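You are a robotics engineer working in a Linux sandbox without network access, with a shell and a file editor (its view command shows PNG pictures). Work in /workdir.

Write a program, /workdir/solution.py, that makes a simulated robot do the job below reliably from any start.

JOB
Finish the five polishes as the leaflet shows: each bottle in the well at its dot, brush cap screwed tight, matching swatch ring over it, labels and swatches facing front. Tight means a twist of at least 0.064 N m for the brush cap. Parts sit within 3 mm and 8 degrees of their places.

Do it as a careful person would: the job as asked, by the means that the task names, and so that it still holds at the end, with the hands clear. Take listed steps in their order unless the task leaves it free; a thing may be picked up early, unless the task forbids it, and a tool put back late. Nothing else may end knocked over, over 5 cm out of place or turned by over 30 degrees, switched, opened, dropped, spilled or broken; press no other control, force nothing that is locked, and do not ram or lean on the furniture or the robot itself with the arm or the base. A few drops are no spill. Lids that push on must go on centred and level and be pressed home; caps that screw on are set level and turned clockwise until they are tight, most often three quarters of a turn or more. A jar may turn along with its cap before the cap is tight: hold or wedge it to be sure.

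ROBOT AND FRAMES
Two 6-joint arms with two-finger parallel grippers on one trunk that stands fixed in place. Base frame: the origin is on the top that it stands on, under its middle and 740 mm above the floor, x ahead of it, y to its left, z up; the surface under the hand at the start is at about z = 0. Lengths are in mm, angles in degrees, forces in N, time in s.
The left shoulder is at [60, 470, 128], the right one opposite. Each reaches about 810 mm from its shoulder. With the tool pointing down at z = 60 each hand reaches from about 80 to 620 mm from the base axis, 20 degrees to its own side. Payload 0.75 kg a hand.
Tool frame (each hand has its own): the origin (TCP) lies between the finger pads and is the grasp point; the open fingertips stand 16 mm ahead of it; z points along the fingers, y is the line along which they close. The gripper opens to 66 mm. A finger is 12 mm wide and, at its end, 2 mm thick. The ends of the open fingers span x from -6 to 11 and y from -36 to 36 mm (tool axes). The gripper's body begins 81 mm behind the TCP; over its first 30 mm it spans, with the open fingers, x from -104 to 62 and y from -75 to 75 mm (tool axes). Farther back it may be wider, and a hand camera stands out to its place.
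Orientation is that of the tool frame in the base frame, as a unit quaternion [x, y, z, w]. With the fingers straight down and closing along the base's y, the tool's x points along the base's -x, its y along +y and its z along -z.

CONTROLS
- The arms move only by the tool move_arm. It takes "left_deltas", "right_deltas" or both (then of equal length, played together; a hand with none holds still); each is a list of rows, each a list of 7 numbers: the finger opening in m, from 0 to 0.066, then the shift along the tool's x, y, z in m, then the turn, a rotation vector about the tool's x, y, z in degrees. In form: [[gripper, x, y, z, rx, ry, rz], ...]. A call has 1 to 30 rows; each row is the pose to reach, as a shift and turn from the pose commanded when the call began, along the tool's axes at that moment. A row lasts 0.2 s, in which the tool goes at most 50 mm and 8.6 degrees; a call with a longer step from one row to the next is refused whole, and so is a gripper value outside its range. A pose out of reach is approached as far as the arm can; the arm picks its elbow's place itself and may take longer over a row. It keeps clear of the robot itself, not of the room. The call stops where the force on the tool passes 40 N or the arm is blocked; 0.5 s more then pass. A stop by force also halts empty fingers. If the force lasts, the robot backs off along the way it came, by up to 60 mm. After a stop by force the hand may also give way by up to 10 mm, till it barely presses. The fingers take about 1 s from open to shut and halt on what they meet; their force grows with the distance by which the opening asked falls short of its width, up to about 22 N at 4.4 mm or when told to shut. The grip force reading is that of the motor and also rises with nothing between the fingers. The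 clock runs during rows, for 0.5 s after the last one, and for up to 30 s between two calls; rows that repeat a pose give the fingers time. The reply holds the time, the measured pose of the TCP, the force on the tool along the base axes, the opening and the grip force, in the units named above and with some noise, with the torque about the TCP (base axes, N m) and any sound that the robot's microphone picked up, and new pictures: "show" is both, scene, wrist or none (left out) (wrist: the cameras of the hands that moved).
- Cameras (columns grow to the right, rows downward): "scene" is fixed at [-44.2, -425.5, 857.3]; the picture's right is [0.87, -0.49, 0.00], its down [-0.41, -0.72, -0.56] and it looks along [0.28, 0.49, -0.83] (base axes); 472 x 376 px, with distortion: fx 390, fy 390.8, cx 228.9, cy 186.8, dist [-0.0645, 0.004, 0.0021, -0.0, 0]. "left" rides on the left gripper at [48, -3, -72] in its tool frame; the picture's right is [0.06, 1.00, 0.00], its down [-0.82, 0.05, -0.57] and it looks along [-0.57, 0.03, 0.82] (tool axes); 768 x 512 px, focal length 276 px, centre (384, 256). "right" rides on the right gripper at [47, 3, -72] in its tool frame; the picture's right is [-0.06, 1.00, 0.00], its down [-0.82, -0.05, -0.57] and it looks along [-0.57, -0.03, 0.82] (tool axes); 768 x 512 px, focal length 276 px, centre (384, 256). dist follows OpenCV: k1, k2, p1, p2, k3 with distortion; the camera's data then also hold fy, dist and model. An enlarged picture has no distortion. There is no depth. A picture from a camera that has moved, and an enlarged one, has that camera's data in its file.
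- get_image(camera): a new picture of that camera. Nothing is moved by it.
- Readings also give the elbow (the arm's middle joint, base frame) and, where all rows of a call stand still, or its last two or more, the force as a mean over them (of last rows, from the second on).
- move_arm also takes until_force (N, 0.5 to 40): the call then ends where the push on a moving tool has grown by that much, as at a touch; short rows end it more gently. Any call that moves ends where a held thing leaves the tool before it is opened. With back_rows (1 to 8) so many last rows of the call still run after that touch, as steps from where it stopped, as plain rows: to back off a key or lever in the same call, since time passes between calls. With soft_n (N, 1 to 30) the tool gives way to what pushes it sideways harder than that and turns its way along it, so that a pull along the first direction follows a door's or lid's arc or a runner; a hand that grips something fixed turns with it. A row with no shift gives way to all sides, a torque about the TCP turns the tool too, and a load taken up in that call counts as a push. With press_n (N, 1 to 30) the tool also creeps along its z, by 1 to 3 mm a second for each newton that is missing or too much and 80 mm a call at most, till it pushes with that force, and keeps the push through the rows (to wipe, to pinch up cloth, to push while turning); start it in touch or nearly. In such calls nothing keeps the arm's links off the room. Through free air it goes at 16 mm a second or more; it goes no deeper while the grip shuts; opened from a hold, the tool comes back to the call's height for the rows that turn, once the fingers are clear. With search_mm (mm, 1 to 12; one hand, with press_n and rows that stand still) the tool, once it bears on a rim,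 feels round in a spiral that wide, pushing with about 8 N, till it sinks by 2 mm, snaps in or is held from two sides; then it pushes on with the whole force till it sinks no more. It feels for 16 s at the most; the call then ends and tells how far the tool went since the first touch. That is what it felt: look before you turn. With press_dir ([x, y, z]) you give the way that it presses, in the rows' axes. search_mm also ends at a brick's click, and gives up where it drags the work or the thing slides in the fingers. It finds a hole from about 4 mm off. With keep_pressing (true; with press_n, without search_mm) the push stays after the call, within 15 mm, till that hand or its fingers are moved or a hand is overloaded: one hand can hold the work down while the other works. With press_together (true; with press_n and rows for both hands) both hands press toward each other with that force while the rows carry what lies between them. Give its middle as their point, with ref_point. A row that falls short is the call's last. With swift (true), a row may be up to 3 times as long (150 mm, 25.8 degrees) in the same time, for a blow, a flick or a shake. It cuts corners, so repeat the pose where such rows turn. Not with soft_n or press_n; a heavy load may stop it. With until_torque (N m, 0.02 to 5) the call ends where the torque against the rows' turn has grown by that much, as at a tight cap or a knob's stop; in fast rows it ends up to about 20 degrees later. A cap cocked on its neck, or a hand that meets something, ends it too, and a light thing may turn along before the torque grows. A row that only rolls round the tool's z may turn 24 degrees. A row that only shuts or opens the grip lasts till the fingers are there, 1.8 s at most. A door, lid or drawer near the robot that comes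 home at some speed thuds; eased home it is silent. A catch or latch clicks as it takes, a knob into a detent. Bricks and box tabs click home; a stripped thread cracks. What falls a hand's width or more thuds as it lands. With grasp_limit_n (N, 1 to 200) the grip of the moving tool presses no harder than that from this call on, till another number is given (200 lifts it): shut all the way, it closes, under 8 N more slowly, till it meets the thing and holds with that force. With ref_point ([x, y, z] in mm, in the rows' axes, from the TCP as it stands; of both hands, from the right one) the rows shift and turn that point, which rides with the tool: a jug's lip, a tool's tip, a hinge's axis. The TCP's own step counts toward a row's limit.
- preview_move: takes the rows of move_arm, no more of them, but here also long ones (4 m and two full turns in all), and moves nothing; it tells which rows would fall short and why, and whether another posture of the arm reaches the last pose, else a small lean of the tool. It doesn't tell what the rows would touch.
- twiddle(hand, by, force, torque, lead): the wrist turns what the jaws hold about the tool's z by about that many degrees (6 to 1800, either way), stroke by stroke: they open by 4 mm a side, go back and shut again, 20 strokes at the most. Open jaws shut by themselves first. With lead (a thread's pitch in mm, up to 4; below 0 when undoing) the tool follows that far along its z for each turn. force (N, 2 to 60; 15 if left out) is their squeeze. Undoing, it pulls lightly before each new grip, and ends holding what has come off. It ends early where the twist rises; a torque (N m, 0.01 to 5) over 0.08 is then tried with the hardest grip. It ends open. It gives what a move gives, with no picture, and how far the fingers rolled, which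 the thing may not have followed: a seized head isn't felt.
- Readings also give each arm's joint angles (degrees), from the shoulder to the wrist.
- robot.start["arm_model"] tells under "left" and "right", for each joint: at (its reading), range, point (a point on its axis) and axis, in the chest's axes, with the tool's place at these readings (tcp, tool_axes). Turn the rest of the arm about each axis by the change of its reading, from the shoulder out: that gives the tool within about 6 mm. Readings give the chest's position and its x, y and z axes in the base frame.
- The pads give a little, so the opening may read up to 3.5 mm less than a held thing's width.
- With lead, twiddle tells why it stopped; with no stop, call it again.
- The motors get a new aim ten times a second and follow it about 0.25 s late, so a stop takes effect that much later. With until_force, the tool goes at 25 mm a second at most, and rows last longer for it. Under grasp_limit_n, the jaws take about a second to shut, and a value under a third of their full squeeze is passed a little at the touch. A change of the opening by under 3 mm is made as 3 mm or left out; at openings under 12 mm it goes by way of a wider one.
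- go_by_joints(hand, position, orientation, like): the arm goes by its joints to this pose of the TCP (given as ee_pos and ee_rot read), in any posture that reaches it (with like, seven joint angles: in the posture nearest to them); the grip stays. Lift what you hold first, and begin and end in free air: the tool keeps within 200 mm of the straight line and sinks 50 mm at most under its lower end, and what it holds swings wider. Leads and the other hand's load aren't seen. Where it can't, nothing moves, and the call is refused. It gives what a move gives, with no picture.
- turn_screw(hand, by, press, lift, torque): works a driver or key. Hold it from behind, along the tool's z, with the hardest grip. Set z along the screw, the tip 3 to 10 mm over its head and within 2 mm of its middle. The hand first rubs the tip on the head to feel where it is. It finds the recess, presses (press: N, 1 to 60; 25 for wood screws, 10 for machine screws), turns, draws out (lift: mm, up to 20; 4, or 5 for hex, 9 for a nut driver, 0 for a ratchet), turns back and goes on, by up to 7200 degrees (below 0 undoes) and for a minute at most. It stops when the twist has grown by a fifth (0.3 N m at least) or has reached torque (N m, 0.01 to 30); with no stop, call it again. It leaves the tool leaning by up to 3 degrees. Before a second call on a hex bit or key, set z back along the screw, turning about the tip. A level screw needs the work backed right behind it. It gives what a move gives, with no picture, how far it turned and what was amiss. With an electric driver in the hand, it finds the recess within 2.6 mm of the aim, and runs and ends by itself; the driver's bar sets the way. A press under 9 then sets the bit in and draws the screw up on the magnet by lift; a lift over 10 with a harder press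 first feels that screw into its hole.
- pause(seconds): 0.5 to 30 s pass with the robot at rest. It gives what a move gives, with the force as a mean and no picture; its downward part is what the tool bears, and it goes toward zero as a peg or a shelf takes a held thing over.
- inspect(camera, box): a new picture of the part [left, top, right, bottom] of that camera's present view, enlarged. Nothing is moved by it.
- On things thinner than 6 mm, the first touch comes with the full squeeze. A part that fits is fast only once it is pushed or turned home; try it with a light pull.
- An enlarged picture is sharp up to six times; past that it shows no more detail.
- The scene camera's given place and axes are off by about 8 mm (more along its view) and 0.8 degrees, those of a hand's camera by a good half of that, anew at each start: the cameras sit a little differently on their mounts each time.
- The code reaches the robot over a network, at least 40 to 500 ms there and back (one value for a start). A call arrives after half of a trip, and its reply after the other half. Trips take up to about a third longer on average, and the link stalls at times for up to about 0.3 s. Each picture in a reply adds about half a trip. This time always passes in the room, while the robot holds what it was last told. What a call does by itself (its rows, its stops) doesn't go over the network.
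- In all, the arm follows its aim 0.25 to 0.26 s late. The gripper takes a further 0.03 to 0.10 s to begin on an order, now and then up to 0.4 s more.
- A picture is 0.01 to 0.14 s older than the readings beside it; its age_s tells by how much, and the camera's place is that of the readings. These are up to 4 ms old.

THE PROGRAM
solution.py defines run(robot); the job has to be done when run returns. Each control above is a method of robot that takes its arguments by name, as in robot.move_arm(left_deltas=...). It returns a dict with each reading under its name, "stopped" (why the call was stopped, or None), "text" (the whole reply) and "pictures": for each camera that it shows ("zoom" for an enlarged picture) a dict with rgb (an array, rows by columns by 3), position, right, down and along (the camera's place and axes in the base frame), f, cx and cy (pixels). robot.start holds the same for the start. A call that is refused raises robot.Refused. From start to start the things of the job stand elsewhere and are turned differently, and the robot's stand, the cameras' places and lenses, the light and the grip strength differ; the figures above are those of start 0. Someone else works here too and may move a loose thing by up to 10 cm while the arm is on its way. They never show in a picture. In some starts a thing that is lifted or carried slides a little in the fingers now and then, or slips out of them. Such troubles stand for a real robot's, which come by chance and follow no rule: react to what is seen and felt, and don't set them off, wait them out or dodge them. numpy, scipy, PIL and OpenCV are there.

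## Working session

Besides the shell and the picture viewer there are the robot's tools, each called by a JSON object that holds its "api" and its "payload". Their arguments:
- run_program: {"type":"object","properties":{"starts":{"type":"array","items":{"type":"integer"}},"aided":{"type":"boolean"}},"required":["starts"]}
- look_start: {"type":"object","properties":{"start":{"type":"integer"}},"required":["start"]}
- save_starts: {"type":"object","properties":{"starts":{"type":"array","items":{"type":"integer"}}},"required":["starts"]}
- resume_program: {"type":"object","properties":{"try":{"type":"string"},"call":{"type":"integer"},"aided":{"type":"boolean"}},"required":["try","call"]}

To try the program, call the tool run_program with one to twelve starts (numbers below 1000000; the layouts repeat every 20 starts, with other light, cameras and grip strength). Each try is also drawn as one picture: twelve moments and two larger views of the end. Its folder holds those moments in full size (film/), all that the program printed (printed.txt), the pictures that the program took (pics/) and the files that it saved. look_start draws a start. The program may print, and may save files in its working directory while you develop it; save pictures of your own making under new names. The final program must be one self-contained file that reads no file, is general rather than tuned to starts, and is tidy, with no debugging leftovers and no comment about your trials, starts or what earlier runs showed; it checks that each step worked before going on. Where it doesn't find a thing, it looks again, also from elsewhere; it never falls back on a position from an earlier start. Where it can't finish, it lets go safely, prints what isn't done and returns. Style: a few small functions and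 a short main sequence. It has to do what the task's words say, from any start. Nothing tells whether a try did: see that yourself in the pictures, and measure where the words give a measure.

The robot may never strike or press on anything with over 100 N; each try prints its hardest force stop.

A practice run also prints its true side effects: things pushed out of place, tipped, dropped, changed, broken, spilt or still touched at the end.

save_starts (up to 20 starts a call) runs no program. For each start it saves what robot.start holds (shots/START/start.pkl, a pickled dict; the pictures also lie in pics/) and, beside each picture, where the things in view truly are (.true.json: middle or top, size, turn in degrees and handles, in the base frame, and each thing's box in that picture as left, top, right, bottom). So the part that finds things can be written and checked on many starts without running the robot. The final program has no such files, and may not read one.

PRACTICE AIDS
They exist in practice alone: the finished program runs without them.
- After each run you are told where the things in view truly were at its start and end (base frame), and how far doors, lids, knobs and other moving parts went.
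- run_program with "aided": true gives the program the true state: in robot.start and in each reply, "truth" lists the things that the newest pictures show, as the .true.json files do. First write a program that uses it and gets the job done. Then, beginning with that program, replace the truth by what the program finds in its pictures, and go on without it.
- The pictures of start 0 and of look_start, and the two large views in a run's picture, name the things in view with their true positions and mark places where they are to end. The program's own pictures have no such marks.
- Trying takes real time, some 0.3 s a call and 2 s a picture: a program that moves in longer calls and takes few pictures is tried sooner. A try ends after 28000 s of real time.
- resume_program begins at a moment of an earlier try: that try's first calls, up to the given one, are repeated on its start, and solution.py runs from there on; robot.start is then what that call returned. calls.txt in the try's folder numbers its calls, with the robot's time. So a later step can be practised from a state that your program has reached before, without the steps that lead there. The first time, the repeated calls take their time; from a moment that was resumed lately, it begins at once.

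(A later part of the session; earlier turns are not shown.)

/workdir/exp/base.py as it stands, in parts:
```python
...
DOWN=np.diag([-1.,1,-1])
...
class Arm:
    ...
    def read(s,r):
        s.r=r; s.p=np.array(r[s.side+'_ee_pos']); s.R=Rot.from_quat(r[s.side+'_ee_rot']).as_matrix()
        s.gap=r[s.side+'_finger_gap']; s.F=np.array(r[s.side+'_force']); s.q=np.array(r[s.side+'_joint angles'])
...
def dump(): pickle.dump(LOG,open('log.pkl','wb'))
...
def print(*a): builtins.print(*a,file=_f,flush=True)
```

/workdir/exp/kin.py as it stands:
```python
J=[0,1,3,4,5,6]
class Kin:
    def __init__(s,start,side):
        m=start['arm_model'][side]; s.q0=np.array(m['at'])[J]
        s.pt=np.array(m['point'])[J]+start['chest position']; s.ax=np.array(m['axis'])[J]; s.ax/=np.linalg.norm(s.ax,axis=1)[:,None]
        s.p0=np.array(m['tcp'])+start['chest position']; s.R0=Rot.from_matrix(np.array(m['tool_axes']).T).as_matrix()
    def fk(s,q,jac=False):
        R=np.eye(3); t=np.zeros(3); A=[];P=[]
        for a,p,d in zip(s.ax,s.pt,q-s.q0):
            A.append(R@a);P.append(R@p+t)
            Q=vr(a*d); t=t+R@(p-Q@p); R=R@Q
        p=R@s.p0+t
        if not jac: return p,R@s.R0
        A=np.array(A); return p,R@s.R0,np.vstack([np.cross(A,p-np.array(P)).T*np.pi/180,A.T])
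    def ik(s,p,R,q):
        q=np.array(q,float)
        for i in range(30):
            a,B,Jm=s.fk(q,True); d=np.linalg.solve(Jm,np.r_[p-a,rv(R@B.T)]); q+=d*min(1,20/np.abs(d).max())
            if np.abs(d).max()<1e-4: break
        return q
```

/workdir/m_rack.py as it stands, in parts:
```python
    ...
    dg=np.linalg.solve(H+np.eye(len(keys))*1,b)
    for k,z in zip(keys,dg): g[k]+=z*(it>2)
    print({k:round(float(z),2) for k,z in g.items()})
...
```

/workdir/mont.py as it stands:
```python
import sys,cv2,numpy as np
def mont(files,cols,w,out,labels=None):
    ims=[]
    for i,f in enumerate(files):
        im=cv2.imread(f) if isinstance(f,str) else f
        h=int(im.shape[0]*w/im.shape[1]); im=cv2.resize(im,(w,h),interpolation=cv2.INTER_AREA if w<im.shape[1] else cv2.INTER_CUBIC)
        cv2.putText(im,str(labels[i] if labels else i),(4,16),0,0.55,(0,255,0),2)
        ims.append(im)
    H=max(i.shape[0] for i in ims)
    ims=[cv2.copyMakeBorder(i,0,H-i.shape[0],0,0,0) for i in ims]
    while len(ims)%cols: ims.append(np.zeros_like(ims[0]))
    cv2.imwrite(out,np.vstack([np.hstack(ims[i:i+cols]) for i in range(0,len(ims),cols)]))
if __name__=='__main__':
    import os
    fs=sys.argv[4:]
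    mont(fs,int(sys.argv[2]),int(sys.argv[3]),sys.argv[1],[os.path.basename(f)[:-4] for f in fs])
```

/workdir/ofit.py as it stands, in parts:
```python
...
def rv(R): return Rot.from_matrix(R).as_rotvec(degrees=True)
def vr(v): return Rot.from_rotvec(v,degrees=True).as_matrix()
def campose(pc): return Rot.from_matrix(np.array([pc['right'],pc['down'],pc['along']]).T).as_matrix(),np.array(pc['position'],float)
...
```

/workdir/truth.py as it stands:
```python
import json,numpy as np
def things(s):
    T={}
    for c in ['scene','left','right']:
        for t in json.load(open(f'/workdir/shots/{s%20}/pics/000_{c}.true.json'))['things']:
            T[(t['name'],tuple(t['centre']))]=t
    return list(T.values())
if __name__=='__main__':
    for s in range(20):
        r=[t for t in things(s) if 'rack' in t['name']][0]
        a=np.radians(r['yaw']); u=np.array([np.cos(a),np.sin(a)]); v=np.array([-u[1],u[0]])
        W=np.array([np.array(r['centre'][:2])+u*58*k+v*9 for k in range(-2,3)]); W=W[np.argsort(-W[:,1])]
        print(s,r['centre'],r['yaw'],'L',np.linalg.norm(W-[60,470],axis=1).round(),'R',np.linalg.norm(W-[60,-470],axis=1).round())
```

View /workdir/view/a.png

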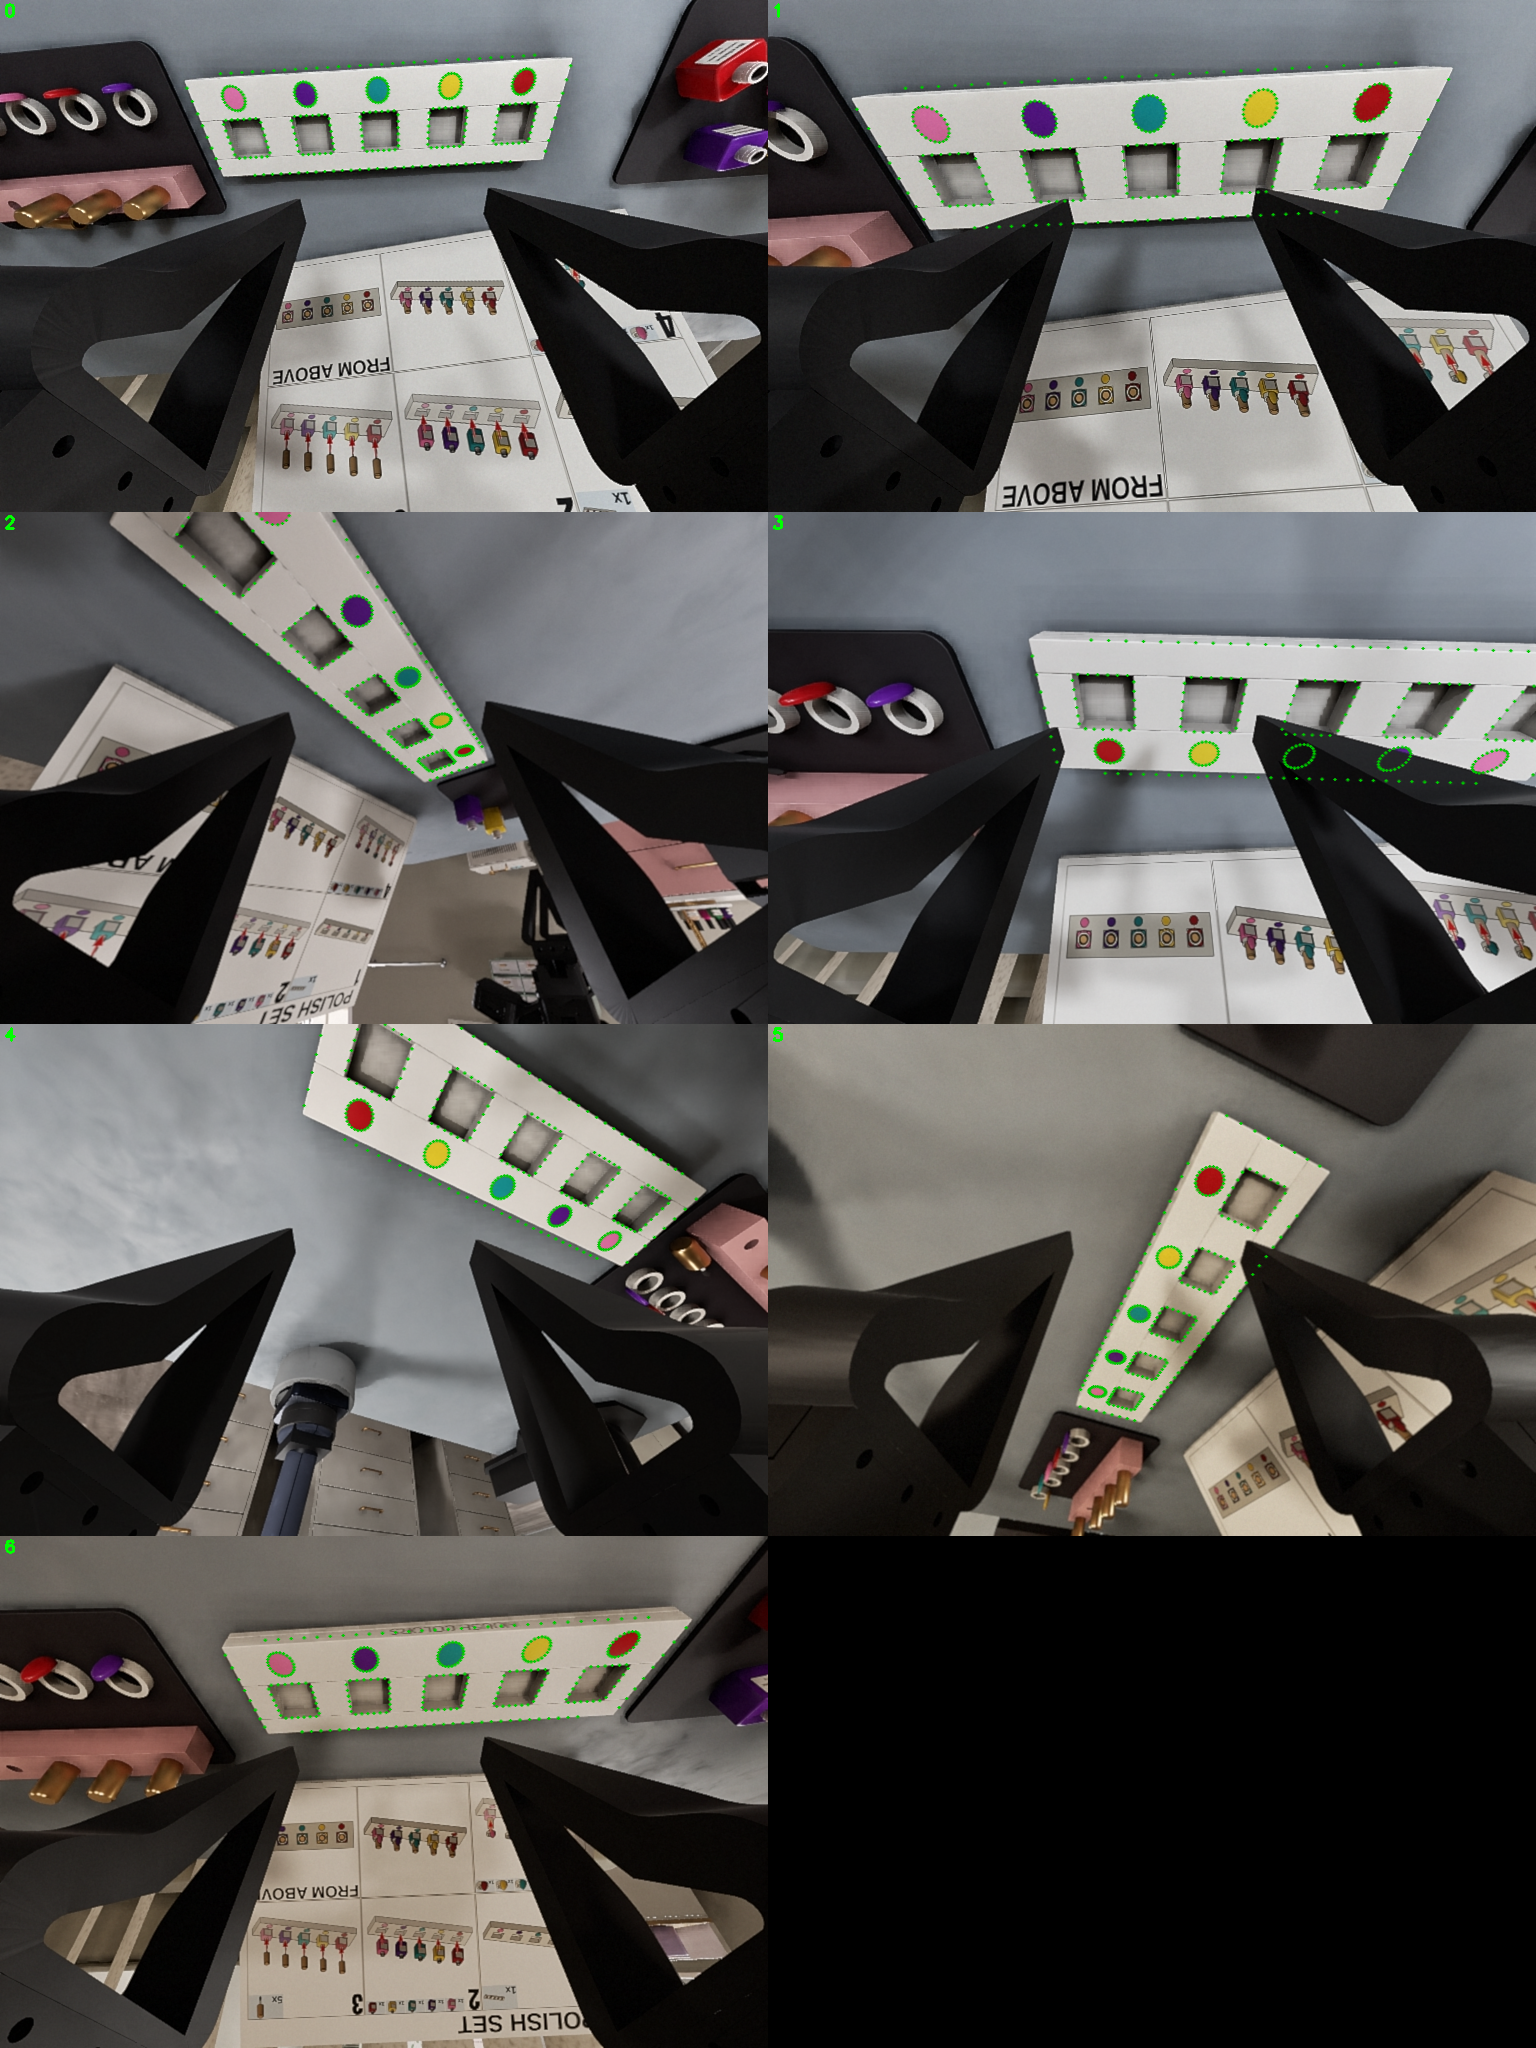

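```bash
cd /workdir; sed -i 's/^G0=.*/G0=dict(pitch=58,dy=-24.6,dr=8.7,wx=15.9,wy0=-9.4,wy1=22.1,W=38.4)/; s/D=np.array(\[\[k\*58,-22,21\]/D=np.array([[k*58,-24.6,21]/; s/enumerate(\[10,7,5,4,3,2,2,2,2\])/enumerate([8,5,4,3,2,2,2,2])/; s/    for k,z in zip(keys,dg): g\[k\]+=z/    for k,z in zip(keys,dg): g[k]+=z*(it>2)/' m_rack.py; python3 m_rack.py | head -9 | tail -3
cat > m_arm.py <<'E'
from ofit import *
exec(open('exp/kin.py').read())
V=pickle.load(open('rackviews.pkl','rb'))
for run in ['008_start1','008_start4','008_start12','008_start17']:
  st=pickle.load(open(f"shots/{run.split('start')[1]}/start.pkl",'rb'))
  for side in ['left','right']:
    K=Kin(st,side); vs=[v for v in V if v['run']==run and v['e']['side']==side]
    pc=st['pictures'][side]; Rc,tc=campose(pc); Rm=K.R0.T@Rc; tm=K.R0.T@(tc-K.p0)
    if run=='008_start1': print('mount',tm,rv(Rm))
    for v in vs:
        Rc,tc=campose(v['e']['pic']); R=Rc@Rm.T; v['qq']=K.ik(tc-R@tm,R,v['e']['q'][J])
    print(run,side,len(vs),'ik-reading',np.abs([v['qq']-v['e']['q'][J] for v in vs]).max(0))
    def res(x,mode):
        out=[]
        for v in vs:
            p,R=K.fk(v['qq']+x[:6])
            Rc=R@vr(x[9:12])@Rm; tc=p+R@(tm+x[6:9])
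            if mode: B=vr(np.r_[x[12:14],0]); o=np.array([60,470 if side=='left' else -470,0]); Rc=B@Rc; tc=B@(tc-o)+o+[0,0,x[14]]
            out.append(np.r_[(tc-v['tt']),rv(Rc@v['Rt'].T)])
        return np.array(out)
    for mode in (0,1):
        sig=np.r_[[2]*6,[3]*3,[.4]*3,.5,.5,3]
        s=least_squares(lambda x:np.r_[(res(x,mode)/[.5,.5,.5,.15,.15,.15]).ravel(),x/sig],np.zeros(15))
        print('   mode',mode,'rms',np.sqrt((res(s.x,mode)**2).mean(0)),'dq',s.x[:6],'mount',s.x[6:9],s.x[9:12],'base',s.x[12:])
E
python3 m_arm.py
```

```text
{'pitch': 58.03, 'dy': -24.48, 'dr': 8.69, 'wx': 15.9, 'wy0': -9.28, 'wy1': 22.26, 'W': 38.66}
{'pitch': 58.04, 'dy': -24.46, 'dr': 8.68, 'wx': 15.89, 'wy0': -9.26, 'wy1': 22.28, 'W': 38.68}
{'pitch': 58.04, 'dy': -24.44, 'dr': 8.68, 'wx': 15.89, 'wy0': -9.25, 'wy1': 22.29, 'W': 38.69}
mount [ 48.27  -3.77 -72.  ] [-28.14 -26.36  83.62]
008_start1 left 7 ik-reading [0.05 0.23 0.29 0.23 0.34 0.3 ]
   mode 0 rms [0.39 0.34 0.43 0.09 0.12 0.09] dq [ 0.21 -0.85  1.28  0.53 -1.7  -0.98] mount [-3.74  2.95 12.92] [-0.44 -0.03 -0.  ] base [0. 0. 0.]
   mode 1 rms [0.29 0.27 0.35 0.06 0.1  0.03] dq [-0.02 -0.75  0.78  0.85 -1.15 -1.29] mount [-3.84  2.89 11.69] [-0.39 -0.01  0.01] base [-0.01 -0.36 -4.25]
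mount [ 47.89   2.92 -71.73] [-26.92 -28.44  90.2 ]
008_start1 right 5 ik-reading [0.06 0.23 0.35 0.07 0.23 0.18]
   mode 0 rms [0.25 0.19 0.37 0.09 0.15 0.05] dq [-0.72 -0.11 -0.36  0.68  2.    2.36] mount [-2.52 -1.2   1.17] [-0.03 -0.32  0.11] base [0. 0. 0.]
   mode 1 rms [0.32 0.17 0.34 0.06 0.13 0.03] dq [-0.55 -0.36 -0.21  0.46  1.93  2.55] mount [-2.51 -1.25  1.35] [ 0.   -0.33  0.12] base [-0.06  0.28  0.48]
008_start4 left 7 ik-reading [0.07 0.21 0.3  0.06 0.15 0.25]
   mode 0 rms [1.11 0.5  0.67 0.29 0.21 0.12] dq [-0.52  0.75 -0.8  -1.56  1.62 -0.31] mount [-4.09  0.92  9.28] [ 0.3  -0.35  0.  ] base [0. 0. 0.]
   mode 1 rms [0.5  0.46 0.19 0.09 0.11 0.1 ] dq [ 0.38  0.14 -0.46 -2.7   1.51  0.81] mount [-3.94  1.19  9.67] [ 0.17 -0.39 -0.05] base [0.16 1.27 1.16]
008_start4 right 7 ik-reading [0.11 0.17 0.38 0.06 0.2  0.06]
   mode 0 rms [0.47 0.2  0.26 0.11 0.07 0.06] dq [-0.02  1.07 -1.06 -1.68  1.44 -0.94] mount [ 1.15 -1.8   3.39] [-0.06 -0.34 -0.01] base [0. 0. 0.]
   mode 1 rms [0.3  0.17 0.24 0.07 0.06 0.04] dq [ 0.18  0.4  -0.73 -1.94  1.3  -0.68] mount [ 1.18 -1.86  3.45] [-0.02 -0.35  0.  ] base [-0.41  0.39  0.51]
008_start12 left 7 ik-reading [0.07 0.1  0.21 0.07 0.27 0.36]
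   mode 0 rms [0.75 0.38 0.68 0.22 0.2  0.12] dq [ 0.97 -0.85  1.41 -0.38 -2.37 -0.78] mount [ 4.23  1.8  -0.94] [ 0.26 -0.45 -0.  ] base [0. 0. 0.]
   mode 1 rms [0.38 0.29 0.48 0.09 0.13 0.03] dq [ 0.31 -0.38  0.98  0.55 -2.07 -1.59] mount [ 4.11  1.62 -1.79] [ 0.36 -0.42  0.03] base [ 0.08 -0.99 -2.29]
008_start12 right 7 ik-reading [0.07 0.26 0.42 0.19 0.24 0.13]
   mode 0 rms [0.39 0.61 0.43 0.17 0.16 0.07] dq [ 2.58 -0.26 -0.19 -4.27 -1.85  5.33] mount [ 2.44 -0.34  0.68] [-0.42 -0.55  0.22] base [0. 0. 0.]
   mode 1 rms [0.32 0.47 0.53 0.1  0.12 0.05] dq [ 2.31  0.71 -0.76 -3.88 -1.59  4.99] mount [ 2.39 -0.26  0.2 ] [-0.47 -0.53  0.21] base [ 0.48 -0.64 -1.31]
008_start17 left 7 ik-reading [0.06 0.22 0.38 0.13 0.33 0.21]
   mode 0 rms [0.79 0.34 0.56 0.07 0.19 0.08] dq [-0.41 -0.6   0.56  0.96  0.15 -1.64] mount [ 5.11 -2.33 -4.97] [-0.55  0.34  0.09] base [0. 0. 0.]
   mode 1 rms [0.66 0.26 0.51 0.07 0.17 0.06] dq [-0.68 -1.07  0.46  1.34  0.45 -1.96] mount [ 5.03 -2.38 -5.79] [-0.5   0.34  0.11] base [ 0.43 -0.19 -2.94]
008_start17 right 7 ik-reading [0.08 0.22 0.46 0.22 0.18 0.19]
   mode 0 rms [0.24 0.23 0.26 0.08 0.07 0.03] dq [ 0.74 -0.33  0.28 -1.24 -0.86  1.83] mount [ 1.6  -1.12  1.4 ] [ 0.31 -0.26  0.09] base [0. 0. 0.]
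   mode 1 rms [0.17 0.2  0.31 0.07 0.06 0.03] dq [ 0.61 -0.29  0.18 -1.05 -0.77  1.67] mount [ 1.57 -1.07  1.15] [ 0.29 -0.25  0.08] base [-0.05 -0.19 -0.74]Exception ignored on flushing sys.stdout:
BrokenPipeError: [Errno 32] Broken pipe
```

```bash
cd /workdir; cat > exp/e5.py <<'E'
def run(robot):
    rng=np.random.default_rng(0); D=[]
    side='right'; R=Arm(robot,side); K=Kin(robot.start,side)
    for p0 in [np.array([300,-20,120.]),np.array([280,-330,130.])]:
        r=robot.go_by_joints(hand=side,position=list(p0),orientation=[0,1,0,0]); R.read(r)
        q0=K.ik(p0,DOWN,R.q[J]); cur=[p0,DOWN,q0]
        def play(qs,tag,**kw):
            rows=[]
            for q in qs:
                p,Q=K.fk(q); rows.append([0.066,*map(float,cur[1].T@(p-cur[0])/1e3),*map(float,rv(cur[1].T@Q))])
            r=robot.move_arm(right_deltas=rows,**kw); R.read(r); cur[:]=[p,Q,qs[-1]]
            qm=K.ik(R.p,R.R,R.q[J]); Jm=K.fk(qm,True)[2]
            F=np.array(r.get('right_mean force',R.F)); tau=Jm[:3].T@F*180/np.pi/1e3+Jm[3:].T@np.array(r['right_torque'])
            D.append(dict(tag=tag,p0=p0,cmd=qs[-1],q=qm,qr=R.q[J],tau=tau,p=R.p,t=r['t']))
        def ramp(d,n,tag,hold=0):
            q=cur[2]; play([q+d*(i+1)/n for i in range(n)]+[q+d]*hold,tag)
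        play([q0],'rest')
        S=np.array([1,1,-1,1,1,1.])
        for sg in (1,-1):
            ramp(sg*S*2.5,5,'pre')
            for k in range(10): ramp(sg*S*.06,1,'creep%d'%sg)
        for j in (1,2,0,3,4):
            e=np.eye(6)[j]
            for sg in (-1,1):
                ramp(sg*e*2.2,3,'one%d'%j)
                for k in range(3): ramp(sg*e*.12,1,'single%d'%j)
        for n in (1,4,12):
            for k in range(6):
                ramp((-1)**k*S*(2.2+rng.random(6)*.5)*(1 if n>1 else .8),n,'ramp%d'%n)
                if k<2: ramp(0*S,2,'wait')
    pickle.dump(D,open('log.pkl','wb'))
E
cat exp/base.py exp/kin.py exp/e5.py > solution.py
```

```text
(no output)
```

{"api": "run_program", "payload": {"starts": [5,24,42], "aided": true}}

```text
start 5: the program ran to its end; ended at 190 s after 176 calls; force stops 0; side effects: none; picture: runs/009_start5/film.png
truly, at the start (base frame, mm): house color rack middle [300.0, 39.0, 11.0], turned -83.0 degrees; house polish bottle middle [271.0, 439.0, 30.0], turned -81.0 degrees; house polish bottle middle [272.0, 371.0, 30.0], turned -95.0 degrees; house polish bottle middle [278.0, 303.0, 30.0], turned -84.0 degrees; house polish bottle middle [343.0, 409.0, 30.0], turned -92.0 degrees; house polish bottle middle [342.0, 350.0, 30.0], turned 108.0 degrees; swatch ring middle [261.0, -168.0, 19.0], turned -90.0 degrees; swatch ring middle [261.0, -214.0, 19.0], turned -90.0 degrees; swatch ring middle [261.0, -260.0, 19.0], turned -90.0 degrees; swatch ring middle [261.0, -306.0, 19.0], turned -90.0 degrees; swatch ring middle [261.0, -352.0, 19.0], turned -90.0 degrees; brush cap middle [330.0, -168.0, 41.0], turned -90.0 degrees; brush cap middle [330.0, -214.0, 41.0], turned -90.0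 degrees; brush cap middle [330.0, -260.0, 41.0], turned -90.0 degrees; brush cap middle [330.0, -306.0, 41.0], turned -90.0 degrees; brush cap middle [330.0, -352.0, 41.0], turned -90.0 degrees
truly, at the end (base frame, mm): house color rack middle [300.0, 39.0, 11.0], turned -83.0 degrees; house polish bottle middle [271.0, 439.0, 30.0], turned -81.0 degrees; house polish bottle middle [272.0, 371.0, 30.0], turned -95.0 degrees; house polish bottle middle [278.0, 303.0, 30.0], turned -84.0 degrees; house polish bottle middle [343.0, 409.0, 30.0], turned -92.0 degrees; house polish bottle middle [342.0, 350.0, 30.0], turned 108.0 degrees; swatch ring middle [261.0, -168.0, 19.0], turned -90.0 degrees; swatch ring middle [261.0, -214.0, 19.0], turned -90.0 degrees; swatch ring middle [261.0, -260.0, 19.0], turned -90.0 degrees; swatch ring middle [261.0, -306.0, 19.0], turned -90.0 degrees; swatch ring middle [261.0, -352.0, 19.0], turned -90.0 degrees; brush cap middle [330.0, -168.0, 41.0], turned -90.0 degrees; brush cap middle [330.0, -214.0, 41.0], turned -90.0 degrees; brush cap middle [330.0, -260.0, 41.0], turned -90.0 degrees; brush cap middle [330.0, -306.0, 41.0], turned -90.0 degrees; brush cap middle [330.0, -352.0, 41.0], turned -90.0 degrees

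start 24: the program ran to its end; ended at 196 s after 176 calls; force stops 0; side effects: none; picture: runs/009_start24/film.png
truly, at the start (base frame, mm): house color rack middle [226.0, 19.0, 11.0], turned 87.0 degrees; house polish bottle middle [219.0, 402.0, 30.0], turned -91.0 degrees; house polish bottle middle [212.0, 316.0, 30.0], turned -74.0 degrees; house polish bottle middle [203.0, 267.0, 30.0], turned -94.0 degrees; house polish bottle middle [285.0, 361.0, 30.0], turned -102.0 degrees; house polish bottle middle [276.0, 257.0, 30.0], turned 17.0 degrees; swatch ring middle [218.0, -215.0, 19.0], turned -92.0 degrees; swatch ring middle [217.0, -261.0, 19.0], turned -92.0 degrees; swatch ring middle [215.0, -307.0, 19.0], turned -92.0 degrees; swatch ring middle [213.0, -353.0, 19.0], turned -92.0 degrees; swatch ring middle [212.0, -399.0, 19.0], turned -92.0 degrees; brush cap middle [287.0, -217.0, 41.0], turned -92.0 degrees; brush cap middle [286.0, -263.0, 41.0], turned -92.0 degrees; brush cap middle [284.0, -309.0, 41.0], turned -92.0 degrees; brush cap middle [256.0, -358.0, 15.0], turned -100.0 degrees; brush cap middle [281.0, -401.0, 41.0], turned -92.0 degrees
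truly, at the end (base frame, mm): house color rack middle [226.0, 19.0, 11.0], turned 87.0 degrees; house polish bottle middle [219.0, 402.0, 30.0], turned -91.0 degrees; house polish bottle middle [212.0, 316.0, 30.0], turned -74.0 degrees; house polish bottle middle [203.0, 267.0, 30.0], turned -94.0 degrees; house polish bottle middle [285.0, 361.0, 30.0], turned -102.0 degrees; house polish bottle middle [276.0, 257.0, 30.0], turned 17.0 degrees; swatch ring middle [218.0, -215.0, 19.0], turned -92.0 degrees; swatch ring middle [217.0, -261.0, 19.0], turned -92.0 degrees; swatch ring middle [215.0, -307.0, 19.0], turned -92.0 degrees; swatch ring middle [213.0, -353.0, 19.0], turned -92.0 degrees; swatch ring middle [212.0, -399.0, 19.0], turned -92.0 degrees; brush cap middle [287.0, -217.0, 41.0], turned -92.0 degrees; brush cap middle [286.0, -263.0, 41.0], turned -92.0 degrees; brush cap middle [284.0, -309.0, 41.0], turned -92.0 degrees; brush cap middle [256.0, -358.0, 15.0], turned -100.0 degrees; brush cap middle [281.0, -401.0, 41.0], turned -92.0 degrees

start 42: the program ran to its end; ended at 261 s after 176 calls; force stops 0; side effects: none; picture: runs/009_start42/film.png
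truly, at the start (base frame, mm): house color rack middle [340.0, -64.0, 11.0], turned -92.0 degrees; house polish bottle middle [312.0, 347.0, 30.0], turned -84.0 degrees; house polish bottle middle [328.0, 281.0, 30.0], turned 111.0 degrees; house polish bottle middle [322.0, 201.0, 30.0], turned -53.0 degrees; house polish bottle middle [383.0, 314.0, 30.0], turned -95.0 degrees; house polish bottle middle [382.0, 243.0, 30.0], turned -81.0 degrees; swatch ring middle [311.0, -268.0, 19.0], turned -90.0 degrees; swatch ring middle [311.0, -314.0, 19.0], turned -90.0 degrees; swatch ring middle [311.0, -360.0, 19.0], turned -90.0 degrees; swatch ring middle [311.0, -406.0, 19.0], turned -90.0 degrees; swatch ring middle [311.0, -452.0, 19.0], turned -90.0 degrees; brush cap middle [380.0, -268.0, 41.0], turned -90.0 degrees; brush cap middle [380.0, -314.0, 41.0], turned -90.0 degrees; brush cap middle [380.0, -360.0, 41.0], turned -90.0 degrees; brush cap middle [411.0, -391.0, 15.0], turned -99.0 degrees; brush cap middle [380.0, -452.0, 41.0], turned -90.0 degrees
truly, at the end (base frame, mm): house color rack middle [340.0, -64.0, 11.0], turned -92.0 degrees; house polish bottle middle [312.0, 347.0, 30.0], turned -84.0 degrees; house polish bottle middle [328.0, 281.0, 30.0], turned 111.0 degrees; house polish bottle middle [322.0, 201.0, 30.0], turned -53.0 degrees; house polish bottle middle [383.0, 314.0, 30.0], turned -95.0 degrees; house polish bottle middle [382.0, 243.0, 30.0], turned -81.0 degrees; swatch ring middle [311.0, -268.0, 19.0], turned -90.0 degrees; swatch ring middle [311.0, -314.0, 19.0], turned -90.0 degrees; swatch ring middle [311.0, -360.0, 19.0], turned -90.0 degrees; swatch ring middle [311.0, -406.0, 19.0], turned -90.0 degrees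; swatch ring middle [311.0, -452.0, 19.0], turned -90.0 degrees; brush cap middle [380.0, -268.0, 41.0], turned -90.0 degrees; brush cap middle [380.0, -314.0, 41.0], turned -90.0 degrees; brush cap middle [380.0, -360.0, 41.0], turned -90.0 degrees; brush cap middle [411.0, -391.0, 15.0], turned -99.0 degrees; brush cap middle [380.0, -452.0, 41.0], turned -90.0 degrees
```

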